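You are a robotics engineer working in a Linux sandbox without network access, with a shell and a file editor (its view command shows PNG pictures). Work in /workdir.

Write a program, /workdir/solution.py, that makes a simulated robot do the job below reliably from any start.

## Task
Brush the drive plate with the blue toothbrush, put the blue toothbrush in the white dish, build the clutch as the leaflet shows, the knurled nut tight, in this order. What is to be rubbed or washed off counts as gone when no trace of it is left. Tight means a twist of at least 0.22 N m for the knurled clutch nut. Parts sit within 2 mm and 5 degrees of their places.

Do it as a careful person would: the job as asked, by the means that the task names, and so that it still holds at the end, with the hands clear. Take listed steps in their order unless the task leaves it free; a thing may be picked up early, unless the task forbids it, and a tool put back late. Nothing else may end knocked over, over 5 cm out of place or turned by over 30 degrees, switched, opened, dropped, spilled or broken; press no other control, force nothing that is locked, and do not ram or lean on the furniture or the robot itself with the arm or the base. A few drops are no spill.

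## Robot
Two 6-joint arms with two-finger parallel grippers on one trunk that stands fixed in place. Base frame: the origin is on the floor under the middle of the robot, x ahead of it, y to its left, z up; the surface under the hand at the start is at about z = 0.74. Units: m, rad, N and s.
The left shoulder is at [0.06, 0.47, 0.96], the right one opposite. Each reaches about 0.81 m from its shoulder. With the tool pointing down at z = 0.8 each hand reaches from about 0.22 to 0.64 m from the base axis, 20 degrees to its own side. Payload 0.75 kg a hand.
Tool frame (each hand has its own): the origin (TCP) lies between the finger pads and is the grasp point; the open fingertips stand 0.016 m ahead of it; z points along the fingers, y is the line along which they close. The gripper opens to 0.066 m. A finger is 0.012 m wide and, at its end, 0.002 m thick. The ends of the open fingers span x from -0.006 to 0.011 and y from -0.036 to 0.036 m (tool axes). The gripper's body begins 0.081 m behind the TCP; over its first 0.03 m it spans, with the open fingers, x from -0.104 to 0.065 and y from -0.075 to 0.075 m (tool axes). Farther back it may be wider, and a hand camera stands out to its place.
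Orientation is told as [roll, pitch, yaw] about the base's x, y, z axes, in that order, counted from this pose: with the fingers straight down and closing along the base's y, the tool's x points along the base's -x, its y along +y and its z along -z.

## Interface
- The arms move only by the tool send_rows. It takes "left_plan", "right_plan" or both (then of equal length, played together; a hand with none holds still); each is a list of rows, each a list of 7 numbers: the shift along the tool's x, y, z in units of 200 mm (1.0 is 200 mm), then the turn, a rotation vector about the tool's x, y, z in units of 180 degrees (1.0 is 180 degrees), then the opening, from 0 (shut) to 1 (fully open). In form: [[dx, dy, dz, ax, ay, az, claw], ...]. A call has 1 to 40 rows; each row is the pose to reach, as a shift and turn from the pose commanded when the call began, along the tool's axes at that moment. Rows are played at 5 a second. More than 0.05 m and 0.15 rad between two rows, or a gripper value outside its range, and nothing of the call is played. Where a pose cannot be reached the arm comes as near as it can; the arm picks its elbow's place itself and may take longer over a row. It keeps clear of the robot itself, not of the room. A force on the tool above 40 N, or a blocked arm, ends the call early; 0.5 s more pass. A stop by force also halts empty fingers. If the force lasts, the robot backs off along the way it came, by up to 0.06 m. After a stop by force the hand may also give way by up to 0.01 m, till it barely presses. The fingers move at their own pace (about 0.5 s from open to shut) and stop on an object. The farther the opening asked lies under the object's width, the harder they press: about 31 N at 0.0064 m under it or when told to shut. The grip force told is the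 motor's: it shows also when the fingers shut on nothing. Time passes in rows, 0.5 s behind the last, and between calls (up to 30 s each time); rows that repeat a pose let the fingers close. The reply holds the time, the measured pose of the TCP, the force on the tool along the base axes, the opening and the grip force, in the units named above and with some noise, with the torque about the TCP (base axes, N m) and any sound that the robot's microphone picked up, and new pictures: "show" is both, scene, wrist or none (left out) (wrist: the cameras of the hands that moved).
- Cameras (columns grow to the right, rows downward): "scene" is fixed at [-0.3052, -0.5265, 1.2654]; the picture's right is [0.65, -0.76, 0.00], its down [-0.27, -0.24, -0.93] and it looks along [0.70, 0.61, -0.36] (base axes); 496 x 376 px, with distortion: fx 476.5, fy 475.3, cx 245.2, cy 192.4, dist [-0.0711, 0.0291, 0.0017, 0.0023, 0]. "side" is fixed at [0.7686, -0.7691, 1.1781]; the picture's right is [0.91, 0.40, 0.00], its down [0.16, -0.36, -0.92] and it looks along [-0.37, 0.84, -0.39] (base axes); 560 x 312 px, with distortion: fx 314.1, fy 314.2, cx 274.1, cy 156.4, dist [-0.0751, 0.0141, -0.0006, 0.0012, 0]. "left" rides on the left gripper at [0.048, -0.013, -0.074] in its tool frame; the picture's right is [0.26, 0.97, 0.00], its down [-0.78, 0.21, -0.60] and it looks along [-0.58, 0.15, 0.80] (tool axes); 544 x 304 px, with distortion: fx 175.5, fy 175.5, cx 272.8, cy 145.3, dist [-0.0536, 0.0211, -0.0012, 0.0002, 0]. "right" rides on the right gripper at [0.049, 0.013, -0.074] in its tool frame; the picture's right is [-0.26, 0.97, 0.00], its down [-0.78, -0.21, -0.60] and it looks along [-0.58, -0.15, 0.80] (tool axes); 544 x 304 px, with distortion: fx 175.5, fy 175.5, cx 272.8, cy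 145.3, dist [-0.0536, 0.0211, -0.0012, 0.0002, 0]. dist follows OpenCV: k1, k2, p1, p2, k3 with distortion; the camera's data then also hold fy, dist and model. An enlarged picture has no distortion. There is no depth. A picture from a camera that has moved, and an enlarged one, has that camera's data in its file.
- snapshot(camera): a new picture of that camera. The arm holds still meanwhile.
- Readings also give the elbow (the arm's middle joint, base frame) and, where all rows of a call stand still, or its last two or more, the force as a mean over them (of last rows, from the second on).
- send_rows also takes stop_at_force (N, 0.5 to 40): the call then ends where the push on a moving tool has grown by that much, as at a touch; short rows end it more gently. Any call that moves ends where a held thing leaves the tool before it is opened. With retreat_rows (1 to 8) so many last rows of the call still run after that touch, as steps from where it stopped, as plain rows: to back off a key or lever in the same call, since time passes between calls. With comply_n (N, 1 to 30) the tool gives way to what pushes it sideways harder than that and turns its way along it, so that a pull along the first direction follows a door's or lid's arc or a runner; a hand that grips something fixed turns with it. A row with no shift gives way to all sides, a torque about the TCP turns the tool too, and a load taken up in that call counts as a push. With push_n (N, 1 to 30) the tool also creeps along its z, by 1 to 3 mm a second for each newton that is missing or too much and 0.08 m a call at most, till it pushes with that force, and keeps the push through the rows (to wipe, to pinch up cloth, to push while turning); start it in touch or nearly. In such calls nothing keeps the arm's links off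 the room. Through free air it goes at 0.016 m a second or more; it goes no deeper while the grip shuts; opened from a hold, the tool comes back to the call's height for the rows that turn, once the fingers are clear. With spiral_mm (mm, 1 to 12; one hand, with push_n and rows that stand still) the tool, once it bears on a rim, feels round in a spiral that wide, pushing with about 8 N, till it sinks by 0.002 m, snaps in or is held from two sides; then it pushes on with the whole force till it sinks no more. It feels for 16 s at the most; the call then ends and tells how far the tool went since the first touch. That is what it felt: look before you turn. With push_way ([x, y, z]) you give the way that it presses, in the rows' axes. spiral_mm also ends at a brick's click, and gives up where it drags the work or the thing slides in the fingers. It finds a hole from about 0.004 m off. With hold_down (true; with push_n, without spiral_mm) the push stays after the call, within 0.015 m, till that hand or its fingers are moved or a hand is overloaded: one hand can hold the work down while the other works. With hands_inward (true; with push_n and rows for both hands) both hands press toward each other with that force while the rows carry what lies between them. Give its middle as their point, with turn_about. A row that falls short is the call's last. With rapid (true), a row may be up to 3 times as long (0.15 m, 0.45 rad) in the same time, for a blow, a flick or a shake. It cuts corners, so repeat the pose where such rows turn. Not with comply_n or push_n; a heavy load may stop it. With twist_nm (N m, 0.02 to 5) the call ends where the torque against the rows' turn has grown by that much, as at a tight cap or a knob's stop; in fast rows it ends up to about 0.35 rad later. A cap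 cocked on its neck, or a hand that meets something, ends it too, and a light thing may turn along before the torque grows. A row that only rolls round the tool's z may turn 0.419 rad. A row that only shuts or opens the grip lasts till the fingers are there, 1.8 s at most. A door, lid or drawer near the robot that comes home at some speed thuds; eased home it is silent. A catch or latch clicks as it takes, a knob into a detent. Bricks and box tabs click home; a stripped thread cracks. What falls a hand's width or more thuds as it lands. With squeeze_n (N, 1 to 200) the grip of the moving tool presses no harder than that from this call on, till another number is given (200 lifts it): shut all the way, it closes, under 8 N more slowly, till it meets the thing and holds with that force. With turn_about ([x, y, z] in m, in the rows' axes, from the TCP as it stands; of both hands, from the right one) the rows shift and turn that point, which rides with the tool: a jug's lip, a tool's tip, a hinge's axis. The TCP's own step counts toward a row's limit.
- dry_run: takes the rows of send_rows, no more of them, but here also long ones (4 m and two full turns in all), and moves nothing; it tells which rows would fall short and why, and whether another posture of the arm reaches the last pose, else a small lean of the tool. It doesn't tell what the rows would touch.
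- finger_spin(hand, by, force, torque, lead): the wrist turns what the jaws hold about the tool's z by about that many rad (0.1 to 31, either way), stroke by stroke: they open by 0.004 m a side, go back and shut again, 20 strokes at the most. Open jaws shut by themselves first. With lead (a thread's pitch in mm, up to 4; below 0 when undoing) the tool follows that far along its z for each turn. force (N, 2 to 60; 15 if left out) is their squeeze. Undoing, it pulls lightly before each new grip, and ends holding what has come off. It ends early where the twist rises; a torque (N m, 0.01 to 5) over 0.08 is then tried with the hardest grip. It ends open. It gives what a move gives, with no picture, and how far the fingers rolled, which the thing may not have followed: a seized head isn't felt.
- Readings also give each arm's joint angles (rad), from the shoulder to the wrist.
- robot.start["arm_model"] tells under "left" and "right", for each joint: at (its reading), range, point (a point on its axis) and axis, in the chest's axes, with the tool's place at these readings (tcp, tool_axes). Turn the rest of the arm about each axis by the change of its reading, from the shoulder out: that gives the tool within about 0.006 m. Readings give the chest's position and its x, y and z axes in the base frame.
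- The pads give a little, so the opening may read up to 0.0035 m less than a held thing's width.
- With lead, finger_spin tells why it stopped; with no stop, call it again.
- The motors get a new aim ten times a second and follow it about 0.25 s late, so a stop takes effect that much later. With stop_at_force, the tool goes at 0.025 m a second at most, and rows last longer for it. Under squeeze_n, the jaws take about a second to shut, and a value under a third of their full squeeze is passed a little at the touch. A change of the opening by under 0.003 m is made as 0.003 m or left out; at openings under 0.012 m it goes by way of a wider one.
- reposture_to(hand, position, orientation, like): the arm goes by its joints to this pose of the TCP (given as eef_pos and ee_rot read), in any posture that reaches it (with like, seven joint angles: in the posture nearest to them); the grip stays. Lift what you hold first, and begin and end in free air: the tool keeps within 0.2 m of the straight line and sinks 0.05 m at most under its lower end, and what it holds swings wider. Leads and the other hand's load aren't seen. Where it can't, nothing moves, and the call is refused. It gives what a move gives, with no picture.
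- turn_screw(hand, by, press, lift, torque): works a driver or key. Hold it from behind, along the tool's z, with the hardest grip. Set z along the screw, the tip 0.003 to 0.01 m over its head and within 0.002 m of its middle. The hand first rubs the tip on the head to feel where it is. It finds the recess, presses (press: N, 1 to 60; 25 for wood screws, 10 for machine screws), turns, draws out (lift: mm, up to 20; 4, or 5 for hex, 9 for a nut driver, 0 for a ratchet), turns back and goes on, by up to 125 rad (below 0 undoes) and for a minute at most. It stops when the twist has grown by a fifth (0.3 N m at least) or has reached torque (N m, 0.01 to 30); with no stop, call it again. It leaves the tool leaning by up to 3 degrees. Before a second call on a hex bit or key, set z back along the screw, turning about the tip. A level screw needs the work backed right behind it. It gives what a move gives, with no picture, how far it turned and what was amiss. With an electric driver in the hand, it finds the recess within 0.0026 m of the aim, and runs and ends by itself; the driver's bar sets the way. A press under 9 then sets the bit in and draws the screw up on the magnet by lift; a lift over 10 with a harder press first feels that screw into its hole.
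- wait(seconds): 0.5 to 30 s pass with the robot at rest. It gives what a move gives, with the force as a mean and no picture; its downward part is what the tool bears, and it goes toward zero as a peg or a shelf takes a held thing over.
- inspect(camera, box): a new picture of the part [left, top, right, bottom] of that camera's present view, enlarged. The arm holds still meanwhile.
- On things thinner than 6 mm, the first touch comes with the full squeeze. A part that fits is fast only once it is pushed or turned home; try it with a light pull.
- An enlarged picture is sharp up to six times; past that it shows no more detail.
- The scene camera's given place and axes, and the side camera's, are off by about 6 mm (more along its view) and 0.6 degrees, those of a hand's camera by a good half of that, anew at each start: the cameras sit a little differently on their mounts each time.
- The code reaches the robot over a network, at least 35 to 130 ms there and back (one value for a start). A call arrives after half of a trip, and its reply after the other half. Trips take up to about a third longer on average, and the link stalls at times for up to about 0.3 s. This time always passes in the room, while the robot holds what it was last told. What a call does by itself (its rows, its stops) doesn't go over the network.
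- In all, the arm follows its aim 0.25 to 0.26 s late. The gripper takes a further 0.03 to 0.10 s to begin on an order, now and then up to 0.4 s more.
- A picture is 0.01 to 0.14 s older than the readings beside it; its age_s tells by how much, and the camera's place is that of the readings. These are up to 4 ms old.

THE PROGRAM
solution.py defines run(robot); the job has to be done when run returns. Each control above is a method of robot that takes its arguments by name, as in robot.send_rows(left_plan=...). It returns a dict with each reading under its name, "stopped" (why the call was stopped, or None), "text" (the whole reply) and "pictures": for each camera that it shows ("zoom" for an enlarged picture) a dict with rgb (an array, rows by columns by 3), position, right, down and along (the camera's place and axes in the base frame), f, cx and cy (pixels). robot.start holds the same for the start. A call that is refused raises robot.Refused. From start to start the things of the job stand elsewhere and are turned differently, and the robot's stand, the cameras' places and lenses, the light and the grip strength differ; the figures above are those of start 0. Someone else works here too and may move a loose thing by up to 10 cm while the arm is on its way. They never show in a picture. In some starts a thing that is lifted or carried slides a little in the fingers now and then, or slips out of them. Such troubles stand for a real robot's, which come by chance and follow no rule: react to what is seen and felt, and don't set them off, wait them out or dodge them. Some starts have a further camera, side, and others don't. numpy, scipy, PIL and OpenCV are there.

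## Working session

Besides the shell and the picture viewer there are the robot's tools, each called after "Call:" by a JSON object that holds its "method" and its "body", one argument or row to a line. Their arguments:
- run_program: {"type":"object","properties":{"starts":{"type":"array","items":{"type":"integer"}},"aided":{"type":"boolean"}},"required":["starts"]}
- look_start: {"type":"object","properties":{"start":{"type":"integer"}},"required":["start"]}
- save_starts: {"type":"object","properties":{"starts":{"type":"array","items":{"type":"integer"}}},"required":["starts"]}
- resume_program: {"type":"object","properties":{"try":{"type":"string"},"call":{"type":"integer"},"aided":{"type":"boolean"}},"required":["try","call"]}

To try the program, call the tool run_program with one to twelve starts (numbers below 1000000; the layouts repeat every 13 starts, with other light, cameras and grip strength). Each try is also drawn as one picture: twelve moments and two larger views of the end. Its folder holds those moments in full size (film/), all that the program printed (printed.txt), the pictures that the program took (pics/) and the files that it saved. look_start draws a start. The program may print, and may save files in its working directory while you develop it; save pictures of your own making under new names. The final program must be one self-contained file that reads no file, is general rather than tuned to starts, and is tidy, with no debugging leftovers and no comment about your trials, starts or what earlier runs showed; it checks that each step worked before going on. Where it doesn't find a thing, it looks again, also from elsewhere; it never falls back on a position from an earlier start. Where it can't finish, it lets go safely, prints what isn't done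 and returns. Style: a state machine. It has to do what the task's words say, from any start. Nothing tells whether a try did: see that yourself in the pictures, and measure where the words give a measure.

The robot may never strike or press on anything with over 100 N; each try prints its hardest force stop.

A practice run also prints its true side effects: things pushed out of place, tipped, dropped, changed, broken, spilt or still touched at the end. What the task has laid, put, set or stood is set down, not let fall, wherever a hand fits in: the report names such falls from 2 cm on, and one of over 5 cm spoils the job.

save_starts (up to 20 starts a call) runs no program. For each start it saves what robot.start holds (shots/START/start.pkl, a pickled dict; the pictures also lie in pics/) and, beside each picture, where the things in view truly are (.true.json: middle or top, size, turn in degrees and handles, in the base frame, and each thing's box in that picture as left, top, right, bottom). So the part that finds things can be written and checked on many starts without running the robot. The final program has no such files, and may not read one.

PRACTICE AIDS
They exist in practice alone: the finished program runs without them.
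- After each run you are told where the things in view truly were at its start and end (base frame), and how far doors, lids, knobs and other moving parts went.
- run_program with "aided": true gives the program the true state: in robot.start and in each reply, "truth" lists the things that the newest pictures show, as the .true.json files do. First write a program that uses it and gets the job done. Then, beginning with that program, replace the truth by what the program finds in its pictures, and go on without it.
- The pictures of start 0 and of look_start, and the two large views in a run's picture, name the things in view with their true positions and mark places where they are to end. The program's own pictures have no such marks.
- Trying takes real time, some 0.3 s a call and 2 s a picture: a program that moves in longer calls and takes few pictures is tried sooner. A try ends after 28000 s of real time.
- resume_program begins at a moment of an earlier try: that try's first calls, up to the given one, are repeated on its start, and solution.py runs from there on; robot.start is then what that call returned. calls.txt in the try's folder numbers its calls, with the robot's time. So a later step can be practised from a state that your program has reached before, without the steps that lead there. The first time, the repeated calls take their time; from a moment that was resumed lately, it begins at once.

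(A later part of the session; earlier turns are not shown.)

```bash
cd /workdir && cat src/i_b_chart.py; cat t55.py
```

```text
# ----------------------------------------------------------------------------- finding things

def ramp(value, low, high):
    return np.clip((value - low) / (high - low), 0, 1).astype(np.float32)


class Chart:
    """The table from above, put together from pictures as it looks at one height."""

    CELL = 1.5 * MM
    GRID = np.stack(np.meshgrid(np.arange(0.15, 0.88, CELL), np.arange(-0.55, 0.8, CELL), indexing="ij"), -1)

    def __init__(self, shots, height):
        ground = np.dstack([self.GRID, np.full(self.GRID.shape[:2], TABLE + height)])
        total, weight = np.zeros(ground.shape), np.zeros(ground.shape[:2])
        for hand, view in shots:
            points = move(inv(hand.camera(view)), ground)
            pixels = view.pixels(points)
            seen = view.open_at(pixels) & (points[..., 2] > 0.05)
            colour = np.log(view.sample(pixels, view.rgb).astype(np.float32) + 6)
            if not seen.any():
                continue
            share = seen * (0.3 / np.linalg.norm(points, axis=2)) ** 4
            total = total + (colour - np.median(colour[share > 0.2 * share.max()], 0)) * share[..., None]
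            weight = weight + share
        image = (total / (weight[..., None] + 1e-9)).astype(np.float32)
        red, green, blue = np.moveaxis(image, 2, 0)
        self.white = ramp(image.min(2), 0.25, 0.45)
        self.slate = ramp(blue - red, 0.15, 0.4)
        self.blue = ramp(blue - green, 0.25, 0.5)
        self.green = ramp(green - np.maximum(red, blue), 0.1, 0.35)
        self.orange = ramp(red - blue, 0.35, 0.65)
        slope = (cv2.Sobel(image, cv2.CV_32F, 0, 1) + 1j * cv2.Sobel(image, cv2.CV_32F, 1, 0)) / 8
        whole = cv2.erode((weight > 0).astype(np.uint8), np.ones((3, 3)))
        self.edges = whole * np.sum(slope ** 2, 2) / (np.sum(np.abs(slope) ** 2, 2) + 0.05 ** 2)

    def window(self, reach):
        """The places round a cell, in mm and as complex numbers."""
        ticks = np.arange(-int(reach * MM / self.CELL), int(reach * MM / self.CELL) + 1) * self.CELL / MM
        return ticks[:, None] + 1j * ticks

    @staticmethod
    def mean(layer, weights):
        return cv2.filter2D(layer.astype(np.float32), -1, weights.astype(np.float32), borderType=cv2.BORDER_CONSTANT)

    def rim(self, radius, width=1.5):
        """How much of a circle of this radius (mm) round each cell is an edge."""
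        at = self.window(radius + 3 * width)
        band = np.exp(-0.5 * ((np.abs(at) - radius) / width) ** 2)
        band = band / band.sum() * np.exp(2j * np.angle(at))
        return (self.mean(self.edges.real, band.real) + self.mean(self.edges.imag, band.imag)).clip(0)

    def ring(self, layer, inner, outer):
        radius = np.abs(self.window(outer))
        inside = (radius >= inner) & (radius <= outer)
        return self.mean(layer, inside / inside.sum())

    def box(self, layer, half, border, yaw):
        """By how much more a box shows of a colour than its border does."""
        at = self.window(np.hypot(*half) + 2 * border) * np.exp(-1j * yaw)
        beyond = np.maximum(np.abs(at.real) - half[0], np.abs(at.imag) - half[1])
        inside, round_it = beyond < 0, (beyond > 3) & (beyond < 3 + border)
        return self.mean(layer, inside / inside.sum() - round_it / round_it.sum())

    def foot(self, yaw):
        """How well the lower edge of the white leaflet runs through each cell."""
        at = self.window(240) * np.exp(-1j * yaw)
        strip = (np.abs(at.real) < 12) & (np.abs(at.imag) < 210)
        return self.mean(self.white, 2 * strip * np.sign(at.real) / strip.sum())

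    def likeness(self, kind, yaw):
        """How much each cell looks like the middle of such a thing, from 0 to 1."""
        if kind is JIG:
            return 1.5 * self.ring(self.slate, 50, 80) - 2 * self.ring(np.maximum(self.slate, self.white), 110, 130)
        if kind is PLATE:
            return np.maximum(self.rim(56.85) - self.rim(48), 1.5 * self.rim(40, 9))
        if kind in DISCS:
            lining = self.ring(self.orange, 34, 46)
            return (np.sqrt(self.rim(49.7) * self.rim(30.5)) - self.rim(40)) * (
                lining if kind is FRICTION else 1 - lining)
        if kind is COVER:
            return np.sqrt(self.rim(46.5) * (self.rim(20.6) + self.rim(14.2)) / 2) - self.rim(35)
        if kind is NUT:
            brass = self.ring(self.orange, 9, 15) - self.ring(self.orange, 23, 29)
            return np.sqrt(self.rim(17.5) * self.rim(6.2)) + 0.3 * brass - self.rim(26)
        if kind is SPRING:
            return self.ring(self.green, 0, 7) - 2 * self.ring(self.green, 18, 26)
        if kind is BRUSH:
            return self.box(self.blue, (93, 6), 9, yaw)
        return self.box(self.white, (116, 46), 15, yaw) if kind is DISH else self.foot(yaw)

    def candidates(self, kind):
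        """The likely places of such things, as (likeness, place, yaw)."""
        yaws = {BRUSH: np.arange(-90, 90, 4), DISH: np.arange(-90, 90, 6), LEAFLET: np.arange(-24, 25, 2)}
        yaws = np.array(yaws.get(kind, [0])) * DEG
        maps = np.array([self.likeness(kind, yaw) for yaw in yaws])
        best, found = maps.max(0), []
        while len(found) < 24 and best.max() > 0.1:
            cell = np.unravel_index(np.argmax(best), best.shape)
            found.append((float(best[cell]), self.GRID[cell], yaws[np.argmax(maps[:, cell[0], cell[1]])]))
            best[np.linalg.norm(self.GRID - self.GRID[cell], axis=2) < kind.radius + 8 * MM] = 0
        return found

    def rest_under(self, place):
        """The wooden rest whose crossbar shows in the bore of a disc, if there is one."""
        at = (self.GRID - place) @ [1, 1j] / MM
        wood, at = self.orange[np.abs(at) < 23], at[np.abs(at) < 23]
        yaws = np.arange(0, 180, 2) * DEG
        bars = [np.abs((at * np.exp(-1j * yaw)).real) < 10 for yaw in yaws]
        contrast = [wood[bar].mean() - wood[~bar].mean() for bar in bars]
        return Thing(DISC_REST, flat(*place, TABLE, yaws[np.argmax(contrast)])) if max(contrast) > 0.15 else None

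    def things(self, kind, world):
        """The things of a kind that the chart shows and the world does not hold, the likeliest first."""
        found = [(likeness * world.vacancy(kind, place), place, yaw) for likeness, place, yaw in self.candidates(kind)]
        things = []
        for likeness, place, yaw in sorted(found, key=lambda item: -item[0]):
            if likeness > STOCK[kind][1]:
                rest = self.rest_under(place) if kind in DISCS else None
                level = TABLE + (REST if rest else 0)
                lean = pose(axes=rot([0, 25 * DEG * (kind is LEAFLET), 0]))
                things.append(Thing(kind, flat(*place, level, yaw) @ lean, level))
                things[-1].rest = rest
        return things


# What is to be found, the plainest first: the height of the chart that shows it, and its least likeness.
STOCK = {JIG: (16 * MM, 0.4), LEAFLET: (4 * MM, 0.5), DISH: (16 * MM, 0.55), BRUSH: (16 * MM, 0.3),
         FRICTION: (16 * MM, 0.22), STEEL: (16 * MM, 0.25), COVER: (4 * MM, 0.25), PLATE: (4 * MM, 0.2),
         NUT: (16 * MM, 0.25), SPRING: (16 * MM, 0.3)}


def other_disc(view, kind, T):
    """Whether a disc at this pose in the camera has the colour of the other kind: linings are brown, steel is grey."""
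    pixels = view.pixels(move(T, polar(40 * MM, spokes(48), 3 * MM)))
    red, _, blue = view.sample(pixels[None], view.rgb)[0][view.open_at(pixels)].T + 6.0
    brown = np.median(np.log(red / blue)) if len(red) else 0.7
    return brown < 0.6 if kind is FRICTION else brown > 0.8


def trace_spring(view, camera, T, reach):
    """Fit a fallen spring, whose coils leave no plain outline, to the green within reach of its pose T."""
    middle, back = move(T, UP * SPRING.height / 2), inv(camera)
    scale = view.f / move(back, middle)[2]
    colour = np.log(cv2.GaussianBlur(view.rgb.astype(np.float32), (0, 0), 1.0) + 6)
    red, green, blue = np.moveaxis(colour - np.median(colour[view.free > 0], 0), 2, 0)
    pen = cv2.getStructuringElement(cv2.MORPH_ELLIPSE, (2 * int(2 * MM * scale) + 1,) * 2)
    green = cv2.morphologyEx(ramp(green - np.maximum(red, blue), 0.15, 0.3) * view.free, cv2.MORPH_CLOSE, pen)
    green, half = np.where(view.free > 0, green, np.float32(0.3)), int(20 * MM * scale)
    pixels = np.stack(np.meshgrid(*map(np.arange, view.size)), -1)

    def match(turn):
        P, here = flat(*middle, turn) @ pose(-middle) @ T, view.pixels(move(back, middle))
        corners = view.pixels(move(back @ P, SPRING.points)) - here + half
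        body = cv2.fillConvexPoly(np.zeros((2 * half + 1,) * 2, np.float32),
                                  cv2.convexHull(np.round(corners).astype(np.int32)), 1)
        border = cv2.dilate(body, pen) - body
        score = Chart.mean(green, body / body.sum() - border / border.sum())
        score[np.linalg.norm(pixels - here, axis=2) > reach * scale] = -1
        ray = camera[:3, :3] @ view.rays(pixels.reshape(-1, 2)[np.argmax(score)])
        return float(score.max()), shifted(P, camera[:3, 3] + ray * (middle - camera[:3, 3])[2] / ray[2] - middle)

    for turns in (np.arange(-75, 91, 15), np.arange(-9, 10, 3)):
        share, T = max(map(match, turns * DEG), key=lambda found: found[0])
        middle, reach = move(T, UP * SPRING.height / 2), 3 * MM
    return Fit(back @ T, share, share * len(SPRING.shape.rows), None)


def brush_colours(view, T, fallen):
    """Whether a toothbrush at this pose in the camera has a blue handle, and a head that shows
    its blue back or, if it has fallen over, its tufts."""
    def along(start, end, z):
        pixels = view.pixels(move(T, np.linspace((start, 0, z), (end, 0, z), 30) * MM))
        colours = view.sample(pixels[None], view.rgb)[0][view.open_at(pixels)] + 6.0
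        if len(colours) < 8:
            return True, False
        blue = np.mean(colours[:, 2] > 1.45 * colours[:, 0]) > 0.4
        return blue, not blue and np.median(np.abs(np.diff(np.log(colours[:, 0])))) > 0.04

    return along(-80, 20, 21)[0] and (along(54, 86, 9)[1] if fallen else along(54, 86, 19)[0])


def browning(view, T):
    """How much browner than the table each sixteenth of the drive plate's face is; nan where hidden."""
    angles = spokes(128, FIRST_SECTOR + np.pi / 128)[:, None]

    def tint(points):
        pixels = view.pixels(move(T, points))
        colour = view.sample(pixels, view.rgb).astype(float)
        hidden = PLATE.shape.hides(points.reshape(-1, 3) + UP * 3 * MM, inv(T)[:3, 3], 2 * MM)
        in_hole = np.linalg.norm(points[:, :, None, :2] - HOLES[:, :2], axis=3).min(2) < 8.5 * MM
        shown = view.open_at(pixels) & (colour.max(2) < 248) & ~hidden.reshape(in_hole.shape) & ~in_hole
        return np.ma.array(np.log((colour[..., 0] + 3) / (colour[..., 2] + 3)), mask=~shown)

    face = tint(polar(np.arange(28, 54, 2) * MM, angles, FACE)).reshape(16, -1)
    table = np.ma.median(tint(polar(np.arange(68, 84, 2) * MM, angles)))
    return np.where(face.count(1) > 20, np.ma.filled(np.ma.median(face, 1) - table, np.nan), np.nan)


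FIRST_SECTOR = -4 * DEG
CLEAN = 0.185               # bare steel is no browner than this
from t50 import *
from t21 import load
import glob
def raw(v,T):
    px=v.pixels(move(T,polar(4.8*MM,spokes(16),np.linspace(4,22,4)[:,None]*MM)))
    c=np.log(cv2.GaussianBlur(v.rgb.astype(np.float32),(0,0),1.)+6); g=c[...,1]-np.maximum(c[...,0],c[...,2]); x=v.sample(px,g)[v.open_at(px)]
    return np.percentile(x,20) if len(x) else np.nan,np.median(g[v.free>0])
D=pickle.load(open('runs/050_start105/log.pkl','rb'))['log']; l=D[91]; v=load(l); print(v.free.mean(),raw(v,l['Ts'][0]))
cv2.imwrite('v/a.png',np.hstack([v.rgb[:,:,::-1],np.dstack([v.free*255]*3)]))
for f in sorted(glob.glob('runs/0[345]*/log.pkl')):
    try: D=pickle.load(open(f,'rb'))['log']
    except Exception: continue
    R=np.array([raw(load(l),l['Ts'][0]) for l in D if l['tag']=='sight_spring' and l.get('by')=='sits' and l['share']>.6])
    if len(R): print(f,len(R),'spring p20 min %.2f'%np.nanmin(R[:,0]),'ground max %.2f min %.2f'%(R[:,1].max(),R[:,1].min()))
```

```bash
cd /workdir && cat src/m_job.py src/l_team.py
```

```text
# ----------------------------------------------------------------------------- the job

RUBBING = 0.55              # the way that the bristles go on each eighth of the plate
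UNDER_BRUSH = flat(-21 * MM, 0, 0)      # the place of the brush's rest
DISH_FLOOR = 4.5 * MM
NUT_ON, NUT_HOME, PITCH = 97.5 * MM, 90 * MM, 1.25 * MM
# The parts in the leaflet's order, with the heights of their undersides.
STEPS = ([(FRICTION, 45.8 * MM), (STEEL, 49.8 * MM), (FRICTION, 51.8 * MM), (PLATE, 52.4 * MM)]
         + [(SPRING, 55.4 * MM)] * 7 + [(COVER, 77.6 * MM), (NUT, NUT_ON)])
# The rims that a part has to pass on its way down, and the play that it has there.
GATES = {PLATE: [(STUD_TOP, 2 * MM), (SHAFT_TOP, 1.2 * MM)], COVER: [(PLATE_TOP, 1.2 * MM)],
         NUT: [(STUD_TOP, 1 * MM)]}


class Job(Team):
    """The state machine. Each state is a method that returns the next one. After a mishap the
    job takes up again at its phase: the state that decides what the present task still needs."""

    PATIENCE = 60               # states that may pass without progress

    def __init__(self, robot):
        super().__init__(robot)
        self.phase, self.tries = self.calibrate_left, 0
        self.shots = []
        self.stained = list(spokes(8, FIRST_SECTOR + np.pi / 8))    # where the plate is still to be brushed
        self.rounds = 0
        self.cleared = False        # no part lies too close to the jig
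        self.seating = None         # the part that was let go on the jig, and its place there
        self.misfits = 0            # times that the part in the hand was offered to its place
        self.coaxings = 0           # times that a hanging disc was drawn toward its seat
        self.turned = 0.0           # how far the nut has been turned
        self.undone = ["brush the drive plate", "put the toothbrush in the dish", "build the clutch",
                       "tighten the nut"]

    def run(self):
        state = self.phase
        while state:
            self.tries += 1
            if self.tries > self.PATIENCE:
                state = self.begin(self.give_up) if self.phase not in (self.give_up, self.finish) else None
            try:
                state = state and state()
            except Exception as trouble:
                print(f"Trouble: {trouble}.")
                self.note(trouble)
                state = self.recover
        print("Not done: " + "; ".join(self.undone) + "." if self.undone else "The job is done.")

    def note(self, trouble):
        pass

    def begin(self, phase, done=None):
        """Go on to a phase, having made progress."""
        self.phase, self.tries = phase, 0
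        if done:
            self.undone.remove(done)
        return phase

    def recover(self):
        """Draw the hand that was at work straight up and clear."""
        hand = self.out
        hand.ease()
        if not hand.held and hand.claw == 0:
            hand.grip(hand.width + 12 * MM)
        lift = max(20 * MM, self.world.lift(move(hand.tool, hand.bulk())))
        if hand.tool[2, 3] < TABLE + 0.16:
            hand.need(hand.slide(hand.raised(hand.tool, lift), 6 * MM))
        if hand.held:
            hand.check_hold(3)
        fallen = hand.held and hand.held.kind is BRUSH and hand.hold.flush
        return self.right_brush if fallen and self.phase != self.give_up else self.phase

    def give_up(self):
        """Put down what is still held."""
        for hand in self.hands:
            if hand.held and self.tries < 8:
                self.lay_brush() if hand.held.kind is BRUSH else self.put_down(hand)
            elif hand.held:
                self.use(hand).slide(shifted(hand.tool, UP * (TABLE - hand.tool[2, 3])), 4 * MM, stop_at_force=10)
                hand.release(hand.width + 10 * MM, 50 * MM)
        return self.begin(self.finish)

    def finish(self):
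        self.out.park()

    # -- getting to know the arms and the table

    def first_scan(self, hand):
        for place, least in zip(SCANS[hand.name], (0.8, 0.75, 0.7, 0.6)):
            self.scan(hand, [place])
            if hand.learn_mount(least):
                break
        else:
            raise Mishap(f"the {hand.name} camera does not show the fingers")
        self.shots = [shot for shot in self.shots if shot[0] is not hand] + self.scan(hand)

    def calibrate_left(self):
        self.world.things.clear()
        self.first_scan(self.left)
        jigs = Chart(self.shots, STOCK[JIG][0]).things(JIG, self.world)
        if not (jigs and self.left.calibrate(jigs[0], 0.23)):
            raise Mishap("the jig is not to be seen")
        self.world.add(jigs[0])
        self.take_stock(self.shots)
        return self.begin(self.calibrate_right)

    def calibrate_right(self):
        """The left hand sees the plate before and after the right one, in case it is moved meanwhile."""
        plate = self.find(self.left, self.loose(PLATE)[0])
        before = plate.T
        self.first_scan(self.right)
        calibrated = self.right.calibrate(plate, 0.17)
        by_right, plate.T = plate.T, before
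        if not (calibrated and self.use(self.left).recognise(plate) and length((plate.T - before)[:2, 3]) < 4 * MM):
            raise Mishap("the drive plate is not where it was")
        self.align(plate.T[:3, 3], by_right[:3, 3])
        return self.begin(self.survey)

    def survey(self):
        """Enter all things anew, now that the pictures fit together, and look again for those missing."""
        self.world.things = self.world.all(JIG) + self.world.all(PLATE)
        if not self.take_stock(self.shots):
            self.take_stock([shot for hand in self.hands for shot in self.scan(hand, shift=(-0.06, 0.1))])
        for brush in self.world.all(BRUSH):
            self.world.add(Thing(BRUSH_REST, brush.T @ UNDER_BRUSH))
        return self.begin(self.brush)

    # -- brushing

    def brush(self):
        hand = self.right
        if self.left.held:
            self.put_down(self.left)
        if hand.held and hand.held.kind is not BRUSH:
            self.put_down(hand)
        if not hand.held:
            return self.take_brush
        return self.rub if self.stained else self.inspect_plate

    def take_brush(self):
        hand, plate = self.right, self.loose(PLATE)[0]
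        brush = self.find(hand, self.loose(BRUSH)[0])
        if brush.level is not None and brush.T[2, 2] > np.cos(4 * DEG):
            self.world.one(BRUSH_REST).T = brush.T @ UNDER_BRUSH
        using = cache(lambda grip: self.planner.righting(hand, brush, grip.T) if brush.lying
                      else (self.planner.rubbing(hand, plate, grip.T).mean(), None))
        grip, _, _ = self.planner.best(hand, brush, using)
        if not grip:
            raise Mishap("the toothbrush is out of reach")
        self.take(hand, brush, grip)
        return self.right_brush if grip.flush else self.phase

    def right_brush(self):
        """Lay a toothbrush that had fallen over down on its bristles."""
        hand, brush = self.right, self.right.held
        _, place = self.planner.righting(hand, brush, hand.hold.T)
        path = place @ righting_path(hand.hold.T)
        hand.travel(shifted(path[0], UP * 25 * MM))
        hand.need(hand.poise(shifted(path[0], UP * 12 * MM), within=2 * MM))
        hand.need(hand.slide(path[0], 4 * MM))
        hand.need(hand.send([hand.joints_for(T) for T in (*path, path[-1])], squeeze_n=8))
        hand.note("flip", hand.miss(path[-1]))
        hand.release(hand.width + 8 * MM, 0)
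        brush.T, brush.level = place @ pose(-BRUSH_HEAD * [1, 0, 0]) @ ON_BRISTLES, TABLE
        hand.need(hand.slide(hand.tool @ pose(-UP * 30 * MM), 6 * MM))
        return self.take_brush

    def turn_plate(self):
        """Move and turn the plate so that the brush reaches what is left to do."""
        hand, grasp = self.right, self.right.grasp
        costs_at = cache(lambda x, y: self.planner.rubbing(hand, Thing(PLATE, flat(x, y, TABLE)), grasp))

        def brushing(plate, _):
            angles = np.array(self.stained) + yaw_of(plate.T) - hand.bearing(plate.middle)
            return 2 * costs_at(*plate.T[:2, 3])[np.floor(angles / (np.pi / 4)).astype(int) % 8].mean()

        if self.tries > 10:
            self.lay_brush()
        self.shift(self.loose(PLATE)[0], hand, brushing)
        return self.brush

    def rub(self):
        """Rub one part of the plate, as low as makes the bristles drag. The plate creeps under
        them, so it is looked at anew each time."""
        hand = self.right
        plate = self.find(hand, self.loose(PLATE)[0])
        self.use(hand).check_hold(2)
        slid = step_of(inv(hand.hold.T) @ hand.grasp)
        if length(slid[:3]) > 10 * MM or length(slid[3:]) > 18 * DEG:
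            self.lay_brush()
            return self.brush
        for angle in self.stained:
            T, half, cost = self.planner.stroke(hand, plate, angle, hand.grasp)
            if cost < AWKWARD:
                break
        else:
            return self.turn_plate
        bristles = move(inv(hand.grasp), BRISTLES)
        reach = length((move(T, bristles) - hand.chain.shoulder)[:2])
        hand.travel(shifted(T, UP * 17 * MM))
        hand.need(hand.poise(shifted(T, UP * 7.5 * MM), bristles, 2.5 * MM))
        plate.known, height, lag, rubbed = False, 7.5 * MM, 0.0, 0.0
        while rubbed < RUBBING:
            bears = lag > 3.5 * MM
            if not bears:
                height -= 0.7 * MM + 0.6 * max(0.0, hand.miss(T, bristles)[2] - 1 * MM)
            elif lag > 10 * MM:
                height += 0.7 * MM
            if abs(height) > 12 * MM:
                raise Mishap("the bristles do not run on the drive plate")
            middle, swing = hand.joints_for(shifted(T, UP * height)), half + np.clip(lag, 0, 6 * MM)
            hand.goal = np.r_[hand.goal[0], middle[1:]]
            sides = (0, -1, -1, 0, 1, 1) * (3 if bears else 1)
            hand.need(hand.send([middle + np.eye(6)[0] * side * swing / reach for side in sides]))
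            lag = (hand.goal[0] - hand.q[0]) * reach
            rubbed += 12 * max(swing - lag, 4 * MM) * (bears and lag > 3 * MM)
            hand.note("rub", height, lag, hand.miss(T, bristles)[2])
        hand.need(hand.slide(hand.raised(hand.tool, 40 * MM), 8 * MM))
        self.stained.remove(angle)
        return self.begin(self.brush)

    def inspect_plate(self):
        """Look at the plate from several sides for brown that is left."""
        hand = self.right
        plate, tints = self.find(hand, self.loose(PLATE)[0]), []
        for aside, lean in ((0, 0.6), (-0.9, 0.4), (0.9, 0.3), (0, 0)):
            if self.use(hand).view(plate.middle, 0.19, aside, lean):
                view = hand.picture(plate.points, 25 * MM)
                if hand.sight(plate, 3 * MM, 3 * DEG, view):
                    tints.append(browning(view, inv(hand.camera(view)) @ plate.T))
                    hand.note("tint", tints[-1] / 10)
            if len(tints) > 1 and np.isfinite(tints).any(0).all():
                break
        if not tints:
            raise Mishap("the drive plate is not to be seen")
        brown = np.any(np.nan_to_num(tints) > CLEAN, 0).reshape(8, 2).any(1)
        self.rounds += 1
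        if brown.any() and self.rounds < 4:
            self.stained = list(spokes(8, FIRST_SECTOR + np.pi / 8)[brown])
            return self.begin(self.brush)
        return self.begin(self.stow, None if brown.any() else "brush the drive plate")

    def lay_brush(self):
        """Lay the toothbrush in the dish, on its bristles."""
        hand = self.right
        dish = self.find(hand, self.loose(DISH)[0])
        lying = pose((BRISTLES[0], 0, DISH_FLOOR)) @ SCRUBBING
        places = [flat(*dish.T[:2, 3], TABLE, yaw_of(dish.T) + turn + askew * DEG) @ lying
                  for turn in (0, np.pi) for askew in (0, -8, 8)]
        place = self.planner.place_for(self.use(hand), places, 25 * MM)
        if place is None:
            raise Mishap("the dish is out of reach")
        hand.set_down(place)

    def stow(self):
        """Put the toothbrush in the dish, and see that it lies there."""
        if self.right.held:
            self.lay_brush()
        brush, dish = self.find(self.right, self.loose(BRUSH)[0]), self.find(self.right, self.loose(DISH)[0])
        if np.all(np.abs(move(inv(dish.T), brush.points)[:, :2]) < np.array([118, 48]) * MM):
            return self.begin(self.build, "put the toothbrush in the dish")
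        return self.take_brush

    # -- building

    @property
    def step(self):
        return STEPS[sum(thing.fitted for thing in self.world.things)]

    def seats(self):
        """The poses in which the next part may sit on the jig."""
        (kind, height), jig = self.step, self.world.one(JIG).T
        if kind is SPRING:
            standing = [spring.T[:3, 3] for spring in self.world.all(SPRING) if spring.fitted]
            return [flat(*hole[:2], jig[2, 3] + height, yaw) for hole in move(self.world.one(PLATE).T, HOLES)
                    for yaw in HEADINGS if all(length(hole - other) > 15 * MM for other in standing)]
        yaws = spokes(round(2 * np.pi / kind.shape.period), KEY) if kind.shape.period else HEADINGS
        return [jig @ flat(0, 0, height, yaw) for yaw in yaws]

    def round_shaft(self, part):
        """Whether a disc hangs round the jig's shaft."""
        x, y, z = part.T[:3, 3] - self.world.one(JIG).T[:3, 3]
        return part.kind in DISCS and np.hypot(x, y) < 24 * MM and z < STUD_TOP

    def places(self, part):
        """The poses in which the part may be let go on the jig, and how high over them it is brought there."""
        places, height = self.seats(), self.step[1]
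        if part.kind in DISCS:
            places, height = [shifted(seat, UP * (HUB_TOP + 2 * MM - height)) for seat in places], HUB_TOP + 2 * MM
        if self.round_shaft(part):
            return [place for place in places if abs(yaw_of(inv(place) @ part.T)) < 65 * DEG], 25 * MM
        return places, 20 * MM if part.kind is SPRING else STUD_TOP + 11 * MM - height

    def build(self):
        if self.right.held:
            self.put_down(self.right)
        if self.left.held:
            return self.fit_part
        return self.check_seat if self.seating else self.take_part if self.cleared else self.clear_jig

    def clear_jig(self):
        """Move away the parts that the growing clutch would shut in."""
        hand, jig = self.left, self.world.one(JIG)
        for part in self.world.all(NUT) + self.world.all(COVER) + self.world.all(SPRING):
            if self.tries < 12 and not part.moves and length(part.middle - jig.middle) < 0.17:
                cost = min(self.planner.taking_later(hand, part), 4 * AWKWARD)
                if cost > AWKWARD / 2 and self.shift(
                        part, hand, lambda part, _: self.planner.taking_later(hand, part), 3 * cost):
                    return self.build
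        self.cleared = True
        return self.begin(self.build)
< truncated lines 314-383 >
...ar as its seat allows, and the stud behind the inner finger.
            In the hand, a disc looks a little farther from the camera than it is."""
            tips, fingers = (move(hand.grasp, finger_points(hand.width + 2 * MM, back)) for back in (0, 60 * MM))
            near = unit(np.r_[tips.mean(0)[:2], 0])
            inner = (tips @ near).min()
            top = HUB_TOP + max(0.0, 0.6 * MM - tips[:, 2].min())
            for dip in np.linspace(np.clip((top - height - 0.8 * MM) / (inner + 50 * MM), 0, 5 * DEG), 0, 11):
                T = flat(0, 0, 0, yaw) @ pose(UP * (top - dip * inner), rot(np.cross(near, UP) * dip))
                if JIG.shape.distance(move(T, fingers) + UP * MM).min() > -0.8 * MM:
                    break
            ahead = unit((jig.middle - (hand.tool @ hand.mount)[:3, 3]) * [1, 1, 0])
            return shifted(jig.T @ T, UP * lift + ahead * 0.35 * MM)

        hand.need(hand.slide(dipped(18 * MM) @ hand.grasp, 8 * MM))
        self.line_up(jig, dipped, 5 * MM)
        bias = np.zeros(3)
        for leeway in np.linspace(0, 1, 8):
            hand.need(hand.stroke(shifted(dipped(-1 * MM), bias) @ hand.grasp, 10 * MM))
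            miss = hand.held_miss(dipped(0))
            hand.note("disc", miss, yaw_of(inv(dipped(0)) @ hand.tool @ inv(hand.grasp)), dipped(0))
            if length(miss[:2]) < (0.5 + 0.6 * leeway) * MM and miss[2] < (0.8 + 2.4 * leeway) * MM:
                return jig.T @ flat(0, 0, height, yaw)
            bias[:2] = np.clip(bias - 0.4 * miss, -0.8 * MM, 0.8 * MM)[:2]
        raise Mishap(f"the {hand.held.kind.name} does not go onto the hub")

    def fit_spring(self, place):
        hand, plate = self.left, self.world.one(PLATE)
        hole = (inv(plate.T) @ place)[:3, 3] * [1, 1, 0]

        def at(z):
            return flat(*move(plate.T, hole + UP * z), yaw_of(place))

        self.line_up(plate, at, FACE)
        if not hand.enter(at(FACE), 1.9 * MM, 0.9 * MM) or hand.settle(at(2 * MM), pushes=()) > 1.5 * MM:
            raise Mishap("the spring does not go into its hole")
        return at(3 * MM)

    def fit_on_shaft(self, place):
        hand, jig, (kind, height) = self.left, self.world.one(JIG), self.step
        yaw, top = yaw_of(inv(jig.T) @ place), GATES[kind][0][0]

        def at(z, twist=0):
            return jig.T @ flat(0, 0, z, yaw + twist * DEG)

        hand.need(hand.slide(at(top + 10 * MM) @ hand.grasp, 6 * MM))
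        self.line_up(jig, at, top)
        if not all(hand.enter(at(rim), 2.8 * MM, play) for rim, play in GATES[kind]):
            raise Mishap(f"the {kind.name} does not go onto the shaft")
        for twist in (0, 2, 0, -2, 4, -4) if kind is PLATE else (0, 0):
            if hand.settle(at(height, twist)) < 2.5 * MM:
                if twist:
                    hand.settle(at(height))
                return at(height)
        raise Mishap(f"the {kind.name} does not go home")

    def follow_plate(self):
        """See how the drive plate stands on its key now; the move by which it got there."""
        plate = self.world.one(PLATE)
        before = plate.T
        self.left.sight(plate, 0.7 * MM, 1.5 * DEG)
        for spring in self.world.all(SPRING):
            spring.T = plate.T @ inv(before) @ spring.T if spring.fitted else spring.T
        return plate.T @ inv(before)

    def sits(self, part, seat):
        """Whether a part is seen at its seat, from where the hand is or else from two more sides.
        If not, it is left at the pose in which it was seen last."""
        hand, seen = self.use(self.left), seat
        for side, doubt in ((None, 0.7 * MM), ((0, 0.1), 1 * MM), ((0.9, 0.4), 4 * MM)):
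            part.T, part.level = seat, None
            if side and not hand.view(part.middle, 0.12 + 0.8 * part.kind.radius, *side):
                continue
            if part.kind is SPRING:
                part.T = seat = self.follow_plate() @ seat
            if hand.sight(part, doubt, 3 * DEG):
                seen = part.T
                if part.sits_in(seat):
                    return True
        part.T = seen
        return False

    def check_seat(self):
        part, seat = self.seating
        sits, self.seating = self.sits(part, seat), None
        if not sits:
            raise Mishap(f"the {part.kind.name} does not sit in its place")
        part.T, part.level, part.fitted = flat(*part.T[:2, 3], seat[2, 3], yaw_of(part.T)), seat[2, 3], True
        if part.kind is NUT:
            return self.begin(self.tighten, "build the clutch")
        return self.begin(self.square_plate if self.step[0] is COVER else self.build)

    @property
    def askew(self):
        """By how much the drive plate is turned within its play on the key."""
        return wrap(yaw_of(inv(self.world.one(JIG).T) @ self.world.one(PLATE).T) - KEY)

    def square_plate(self):
        """Turn the drive plate to the middle of its play, so that the springs stand in their places."""
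        hand, plate = self.use(self.left), self.world.one(PLATE)
        if abs(self.askew) < 0.8 * DEG or self.tries > 4 or not (grip := self.planner.twisting(hand, plate)):
            return self.begin(self.build)
        hand.reach(plate, grip, 30 * MM)
        hand.ease()
        hand.grip(0, 6, squeeze_n=200)
        self.follow_plate()
        turn = flat(*plate.middle, -self.askew) @ pose(-plate.middle)
        hand.note("square", self.askew / DEG / 1e3, hand.miss(plate.T @ grip.T))
        hand.need(hand.slide(turn @ hand.tool_at(hand.goal), 2 * MM))
        plate.T = turn @ plate.T
        hand.release(grip.opening, 38 * MM)
        self.follow_plate()
        return self.square_plate

    # -- tightening

    def tighten(self):
        """Turn the nut stroke by stroke, until it has twice in a row withstood the wrist."""
        hand, jig, nut = self.use(self.left), self.world.one(JIG), self.world.one(NUT)
        travel = 2 * np.pi * (NUT_ON - NUT_HOME) / PITCH

        def at(yaw, lift=0.0):
            height = max(NUT_HOME, NUT_ON - PITCH * (self.turned + first - yaw) / (2 * np.pi))
            return flat(*move(jig.T, UP * (height + lift)), yaw) @ grasp

        grasp, first, last = self.planner.turns(hand, nut)
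        hand.claw = NUT_OPENING / OPENING
        hand.travel(at(first, 30 * MM))
        hand.sight(jig, 0.7 * MM, 0.4 * DEG)
        hand.need(hand.poise(at(first, 6 * MM)))
        stops = 0
        while stops < 2:
            if length(hand.miss(at(first, 0.5 * MM))) > 1.5 * MM:
                hand.need(hand.poise(at(first, 0.5 * MM), within=1.2 * MM))
            hand.ease()
            hand.grip(0)
            if abs(hand.width - 2 * NUT.radius + 1.5 * MM) > 3.5 * MM:
                raise Mishap("the fingers missed the knurled nut")
            slow = stops > 0 or self.turned > travel + 1.5
            yaws = np.arange(first, max(last, first - 1) if slow else last, -0.03 if slow else -0.13)[1:]
            twist = 0.36 if slow and self.turned < travel + 4 else 0.26
            arrived = hand.send([hand.joints_for(at(yaw, -0.6 * MM)) for yaw in yaws], twist_nm=twist)
            hand.need(arrived or hand.says("the torque grew"))
            stroke = (first - yaw_of(hand.tool @ inv(grasp)) + 0.5) % (2 * np.pi) - 0.5
            hand.note("turn", stroke / DEG / 1e3, self.turned / DEG / 1e3, twist, hand.miss(at(first - stroke)), hand.reply["left_torque"])
            self.turned += max(0.0, stroke)
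            stops = 0 if arrived or self.turned < travel - 2 else stops + 1
            hand.grip(NUT_OPENING, 3)
            if stops < 2:
                back = np.linspace(first - stroke, first + 0.03, 2 + int(abs(stroke) / 0.35))[1:]
                lift = PITCH * (first - back) / (2 * np.pi) * (self.turned < travel)
                hand.need(hand.send([hand.joints_for(at(yaw, z + 0.5 * MM)) for yaw, z in zip(back, lift)]
                                    + [hand.joints_for(at(first, 0.5 * MM))] * 2, rapid=True))
            self.tries += 0.5
            if self.tries > self.PATIENCE:
                raise Mishap("the knurled nut does not come tight")
        hand.release(NUT_OPENING, 38 * MM)
        if not self.sits(nut, jig.T @ flat(0, 0, NUT_HOME)):
            self.turned = travel - 2 * np.pi * max(0.0, nut.T[2, 3] - jig.T[2, 3] - NUT_HOME) / PITCH
            raise Mishap("the knurled nut is not down on the cover")
        return self.begin(self.finish, "tighten the nut")


def run(robot):
    Job(robot).run()


# ----------------------------------------------------------------------------- both hands

ROWS = (0.33, 0.5, 0.67)
SCANS = {"left": [(x, y) for y, way in ((0.56, 1), (0.27, -1), (-0.02, 1)) for x in ROWS[::way]],
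         "right": [(x, y) for y, way in ((-0.33, 1), (-0.04, -1)) for x in ROWS[::way]]}
FIELD = np.array([[0.11, 0.2, 0], [0.11, -0.2, 0], [-0.11, 0.17, 0], [-0.11, -0.17, 0]])


class Team:
    """Both hands, of which one at a time is out over the table, and their search for things."""

    def __init__(self, robot):
        self.world = World()
        self.planner = Planner(self.world)
        self.left, self.right = self.hands = [Hand(robot, name, self.world) for name in ("left", "right")]
        self.out = self.right

    def use(self, hand):
        if self.out is not hand:
            self.out.park()
            self.out = hand
        return hand

    def scan(self, hand, places=None, shift=(0, 0)):
        """Pictures from high over some places, or else over the hand's whole side of the table."""
        self.use(hand)
        points = [np.r_[np.add(place[:2], shift), TABLE] for place in (SCANS[hand.name] if places is None else places)]
        return [(hand, hand.picture(point + FIELD)) for point in points
                if hand.view(point, 0.34, -0.8 * hand.bearing(point), 0.15)]

    def take_stock(self, shots):
        """Enter what the pictures show of the things that are still missing; True if none is left."""
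        charts = {height: Chart(shots, height) for height in {height for height, _ in STOCK.values()}}
        for kind, (height, _) in STOCK.items():
            missing = kind.count - len(self.world.all(kind))
            for thing in charts[height].things(kind, self.world)[:missing] if missing else []:
                self.world.add(thing)
        self.world.ground = np.vstack([thing.points[:, :2] for thing in self.world.things if thing.kind is not LEAFLET])
        return all(len(self.world.all(kind)) == kind.count for kind in STOCK)

    def guesses(self, kind, shots):
        """The things of a kind that pictures may show: springs on the drive plate, things that lie
        flat on the table, then those that lean."""
        for plate in self.world.all(PLATE) if kind is SPRING else []:
            face = plate.T[2, 3] + FACE - TABLE
            for thing in Chart(shots, face + SPRING.radius).things(kind, self.world):
                if within(plate.points, thing.middle):
                    yield Thing(kind, shifted(thing.T, UP * face), None)
        for height in {STOCK[kind][0], 4 * MM}:
            for thing in Chart(shots, height).things(kind, self.world)[:2]:
                thing.level = None if kind is BRUSH else thing.level
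                yield thing
        fits = [fit for hand, view in shots if kind in LANDMARKS for fit in hand.hunt(view, kind)]
        for credit, T in sorted(fits, key=lambda fit: -fit[0])[:4]:
            if credit > 0.8:
                yield Thing(kind, T, None)

    def search(self, kind, hand, near=None):
        """Look for a thing round a place, and then all over the table."""
        other = self.right if hand is self.left else self.left
        rounds = [] if near is None else [(hand, [near]), (hand, near + polar(0.1, spokes(4)))]
        for scanner, places in rounds + [(hand, None), (other, None)]:
            for thing in self.guesses(kind, self.scan(scanner, places)):
                self.world.add(thing)
                if scanner.recognise(thing):
                    return thing
                self.world.things.remove(thing)
        raise Mishap(f"no {kind.name} is to be found")

    def loose(self, kind):
        """The things of a kind that are not on the jig; they are sought if none is known."""
        things = [thing for thing in self.world.all(kind) if not thing.fitted]
        return things or [self.search(kind, self.out)]

    def find(self, hand, thing):
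        """The thing as seen from close by, or the one that is found in its stead."""
        sides = [(0, 0)] if thing.level else [(0, 0), (0.9, 0.3), (-0.9, 0.2)]
        if any(self.use(hand).recognise(thing, *side) for side in sides):
            return thing
        self.world.things.remove(thing)
        try:
            return self.search(thing.kind, hand, thing.middle)
        except Mishap:
            self.world.things.append(thing)
            raise

    def align(self, by_left, by_right):
        """Make both arms agree on a point that they have seen."""
        ways = [np.cross(UP, by_left - hand.chain.shoulder)[:2] * sign for hand, sign in zip(self.hands, (1, -1))]
        angles = np.linalg.solve(np.column_stack(ways), (by_right - by_left)[:2])
        if np.abs(angles).max() > 8 * DEG:
            raise Mishap("the arms do not agree on where the drive plate lies")
        turn, _ = [hand.calibration.swing(angle) for hand, angle in zip(self.hands, angles)]
        for thing in self.world.things:
            thing.T = turn @ thing.T

    def shift(self, thing, user, onward, limit=np.inf):
        """Move a part to where its user can work with it; False if that would cost more than the limit."""
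        plans = {hand: self.planner.shift(hand, thing, user, onward, limit) for hand in self.hands if not hand.held}
        hand = min(plans, key=lambda hand: plans[hand][2])
        if plans[hand][2] >= limit:
            if limit == np.inf:
                raise Mishap(f"the {thing.kind.name} is out of reach")
            return False
        if thing.kind in DISCS and tilt_of(plans[hand][1]) > LEAN / 2:
            self.find(hand, self.world.one(PLATE))
        thing = self.find(hand, thing)
        grip, place, cost = self.planner.shift(hand, thing, user, onward)
        if cost < np.inf:
            self.take(hand, thing, grip)
            hand.set_down(place)
            thing.moves += 1
        return True

    def take(self, hand, thing, grip):
        self.planner.failed.append(thing.T @ grip.T)
        self.use(hand).take(thing, grip)
        self.planner.failed.pop()

    def put_down(self, hand):
        """Stand the held thing on a free part of the table."""
        spots = self.world.free_spots(hand.held, [hand.chain.shoulder])
        for spot in spots:
            place = self.planner.place_for(hand, [flat(*(spot + UP * MM), yaw) for yaw in HEADINGS], 30 * MM)
            if place is not None:
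                return self.use(hand).set_down(shifted(place, -UP * MM))
        raise Mishap(f"there is no room for the {hand.held.kind.name}")
```

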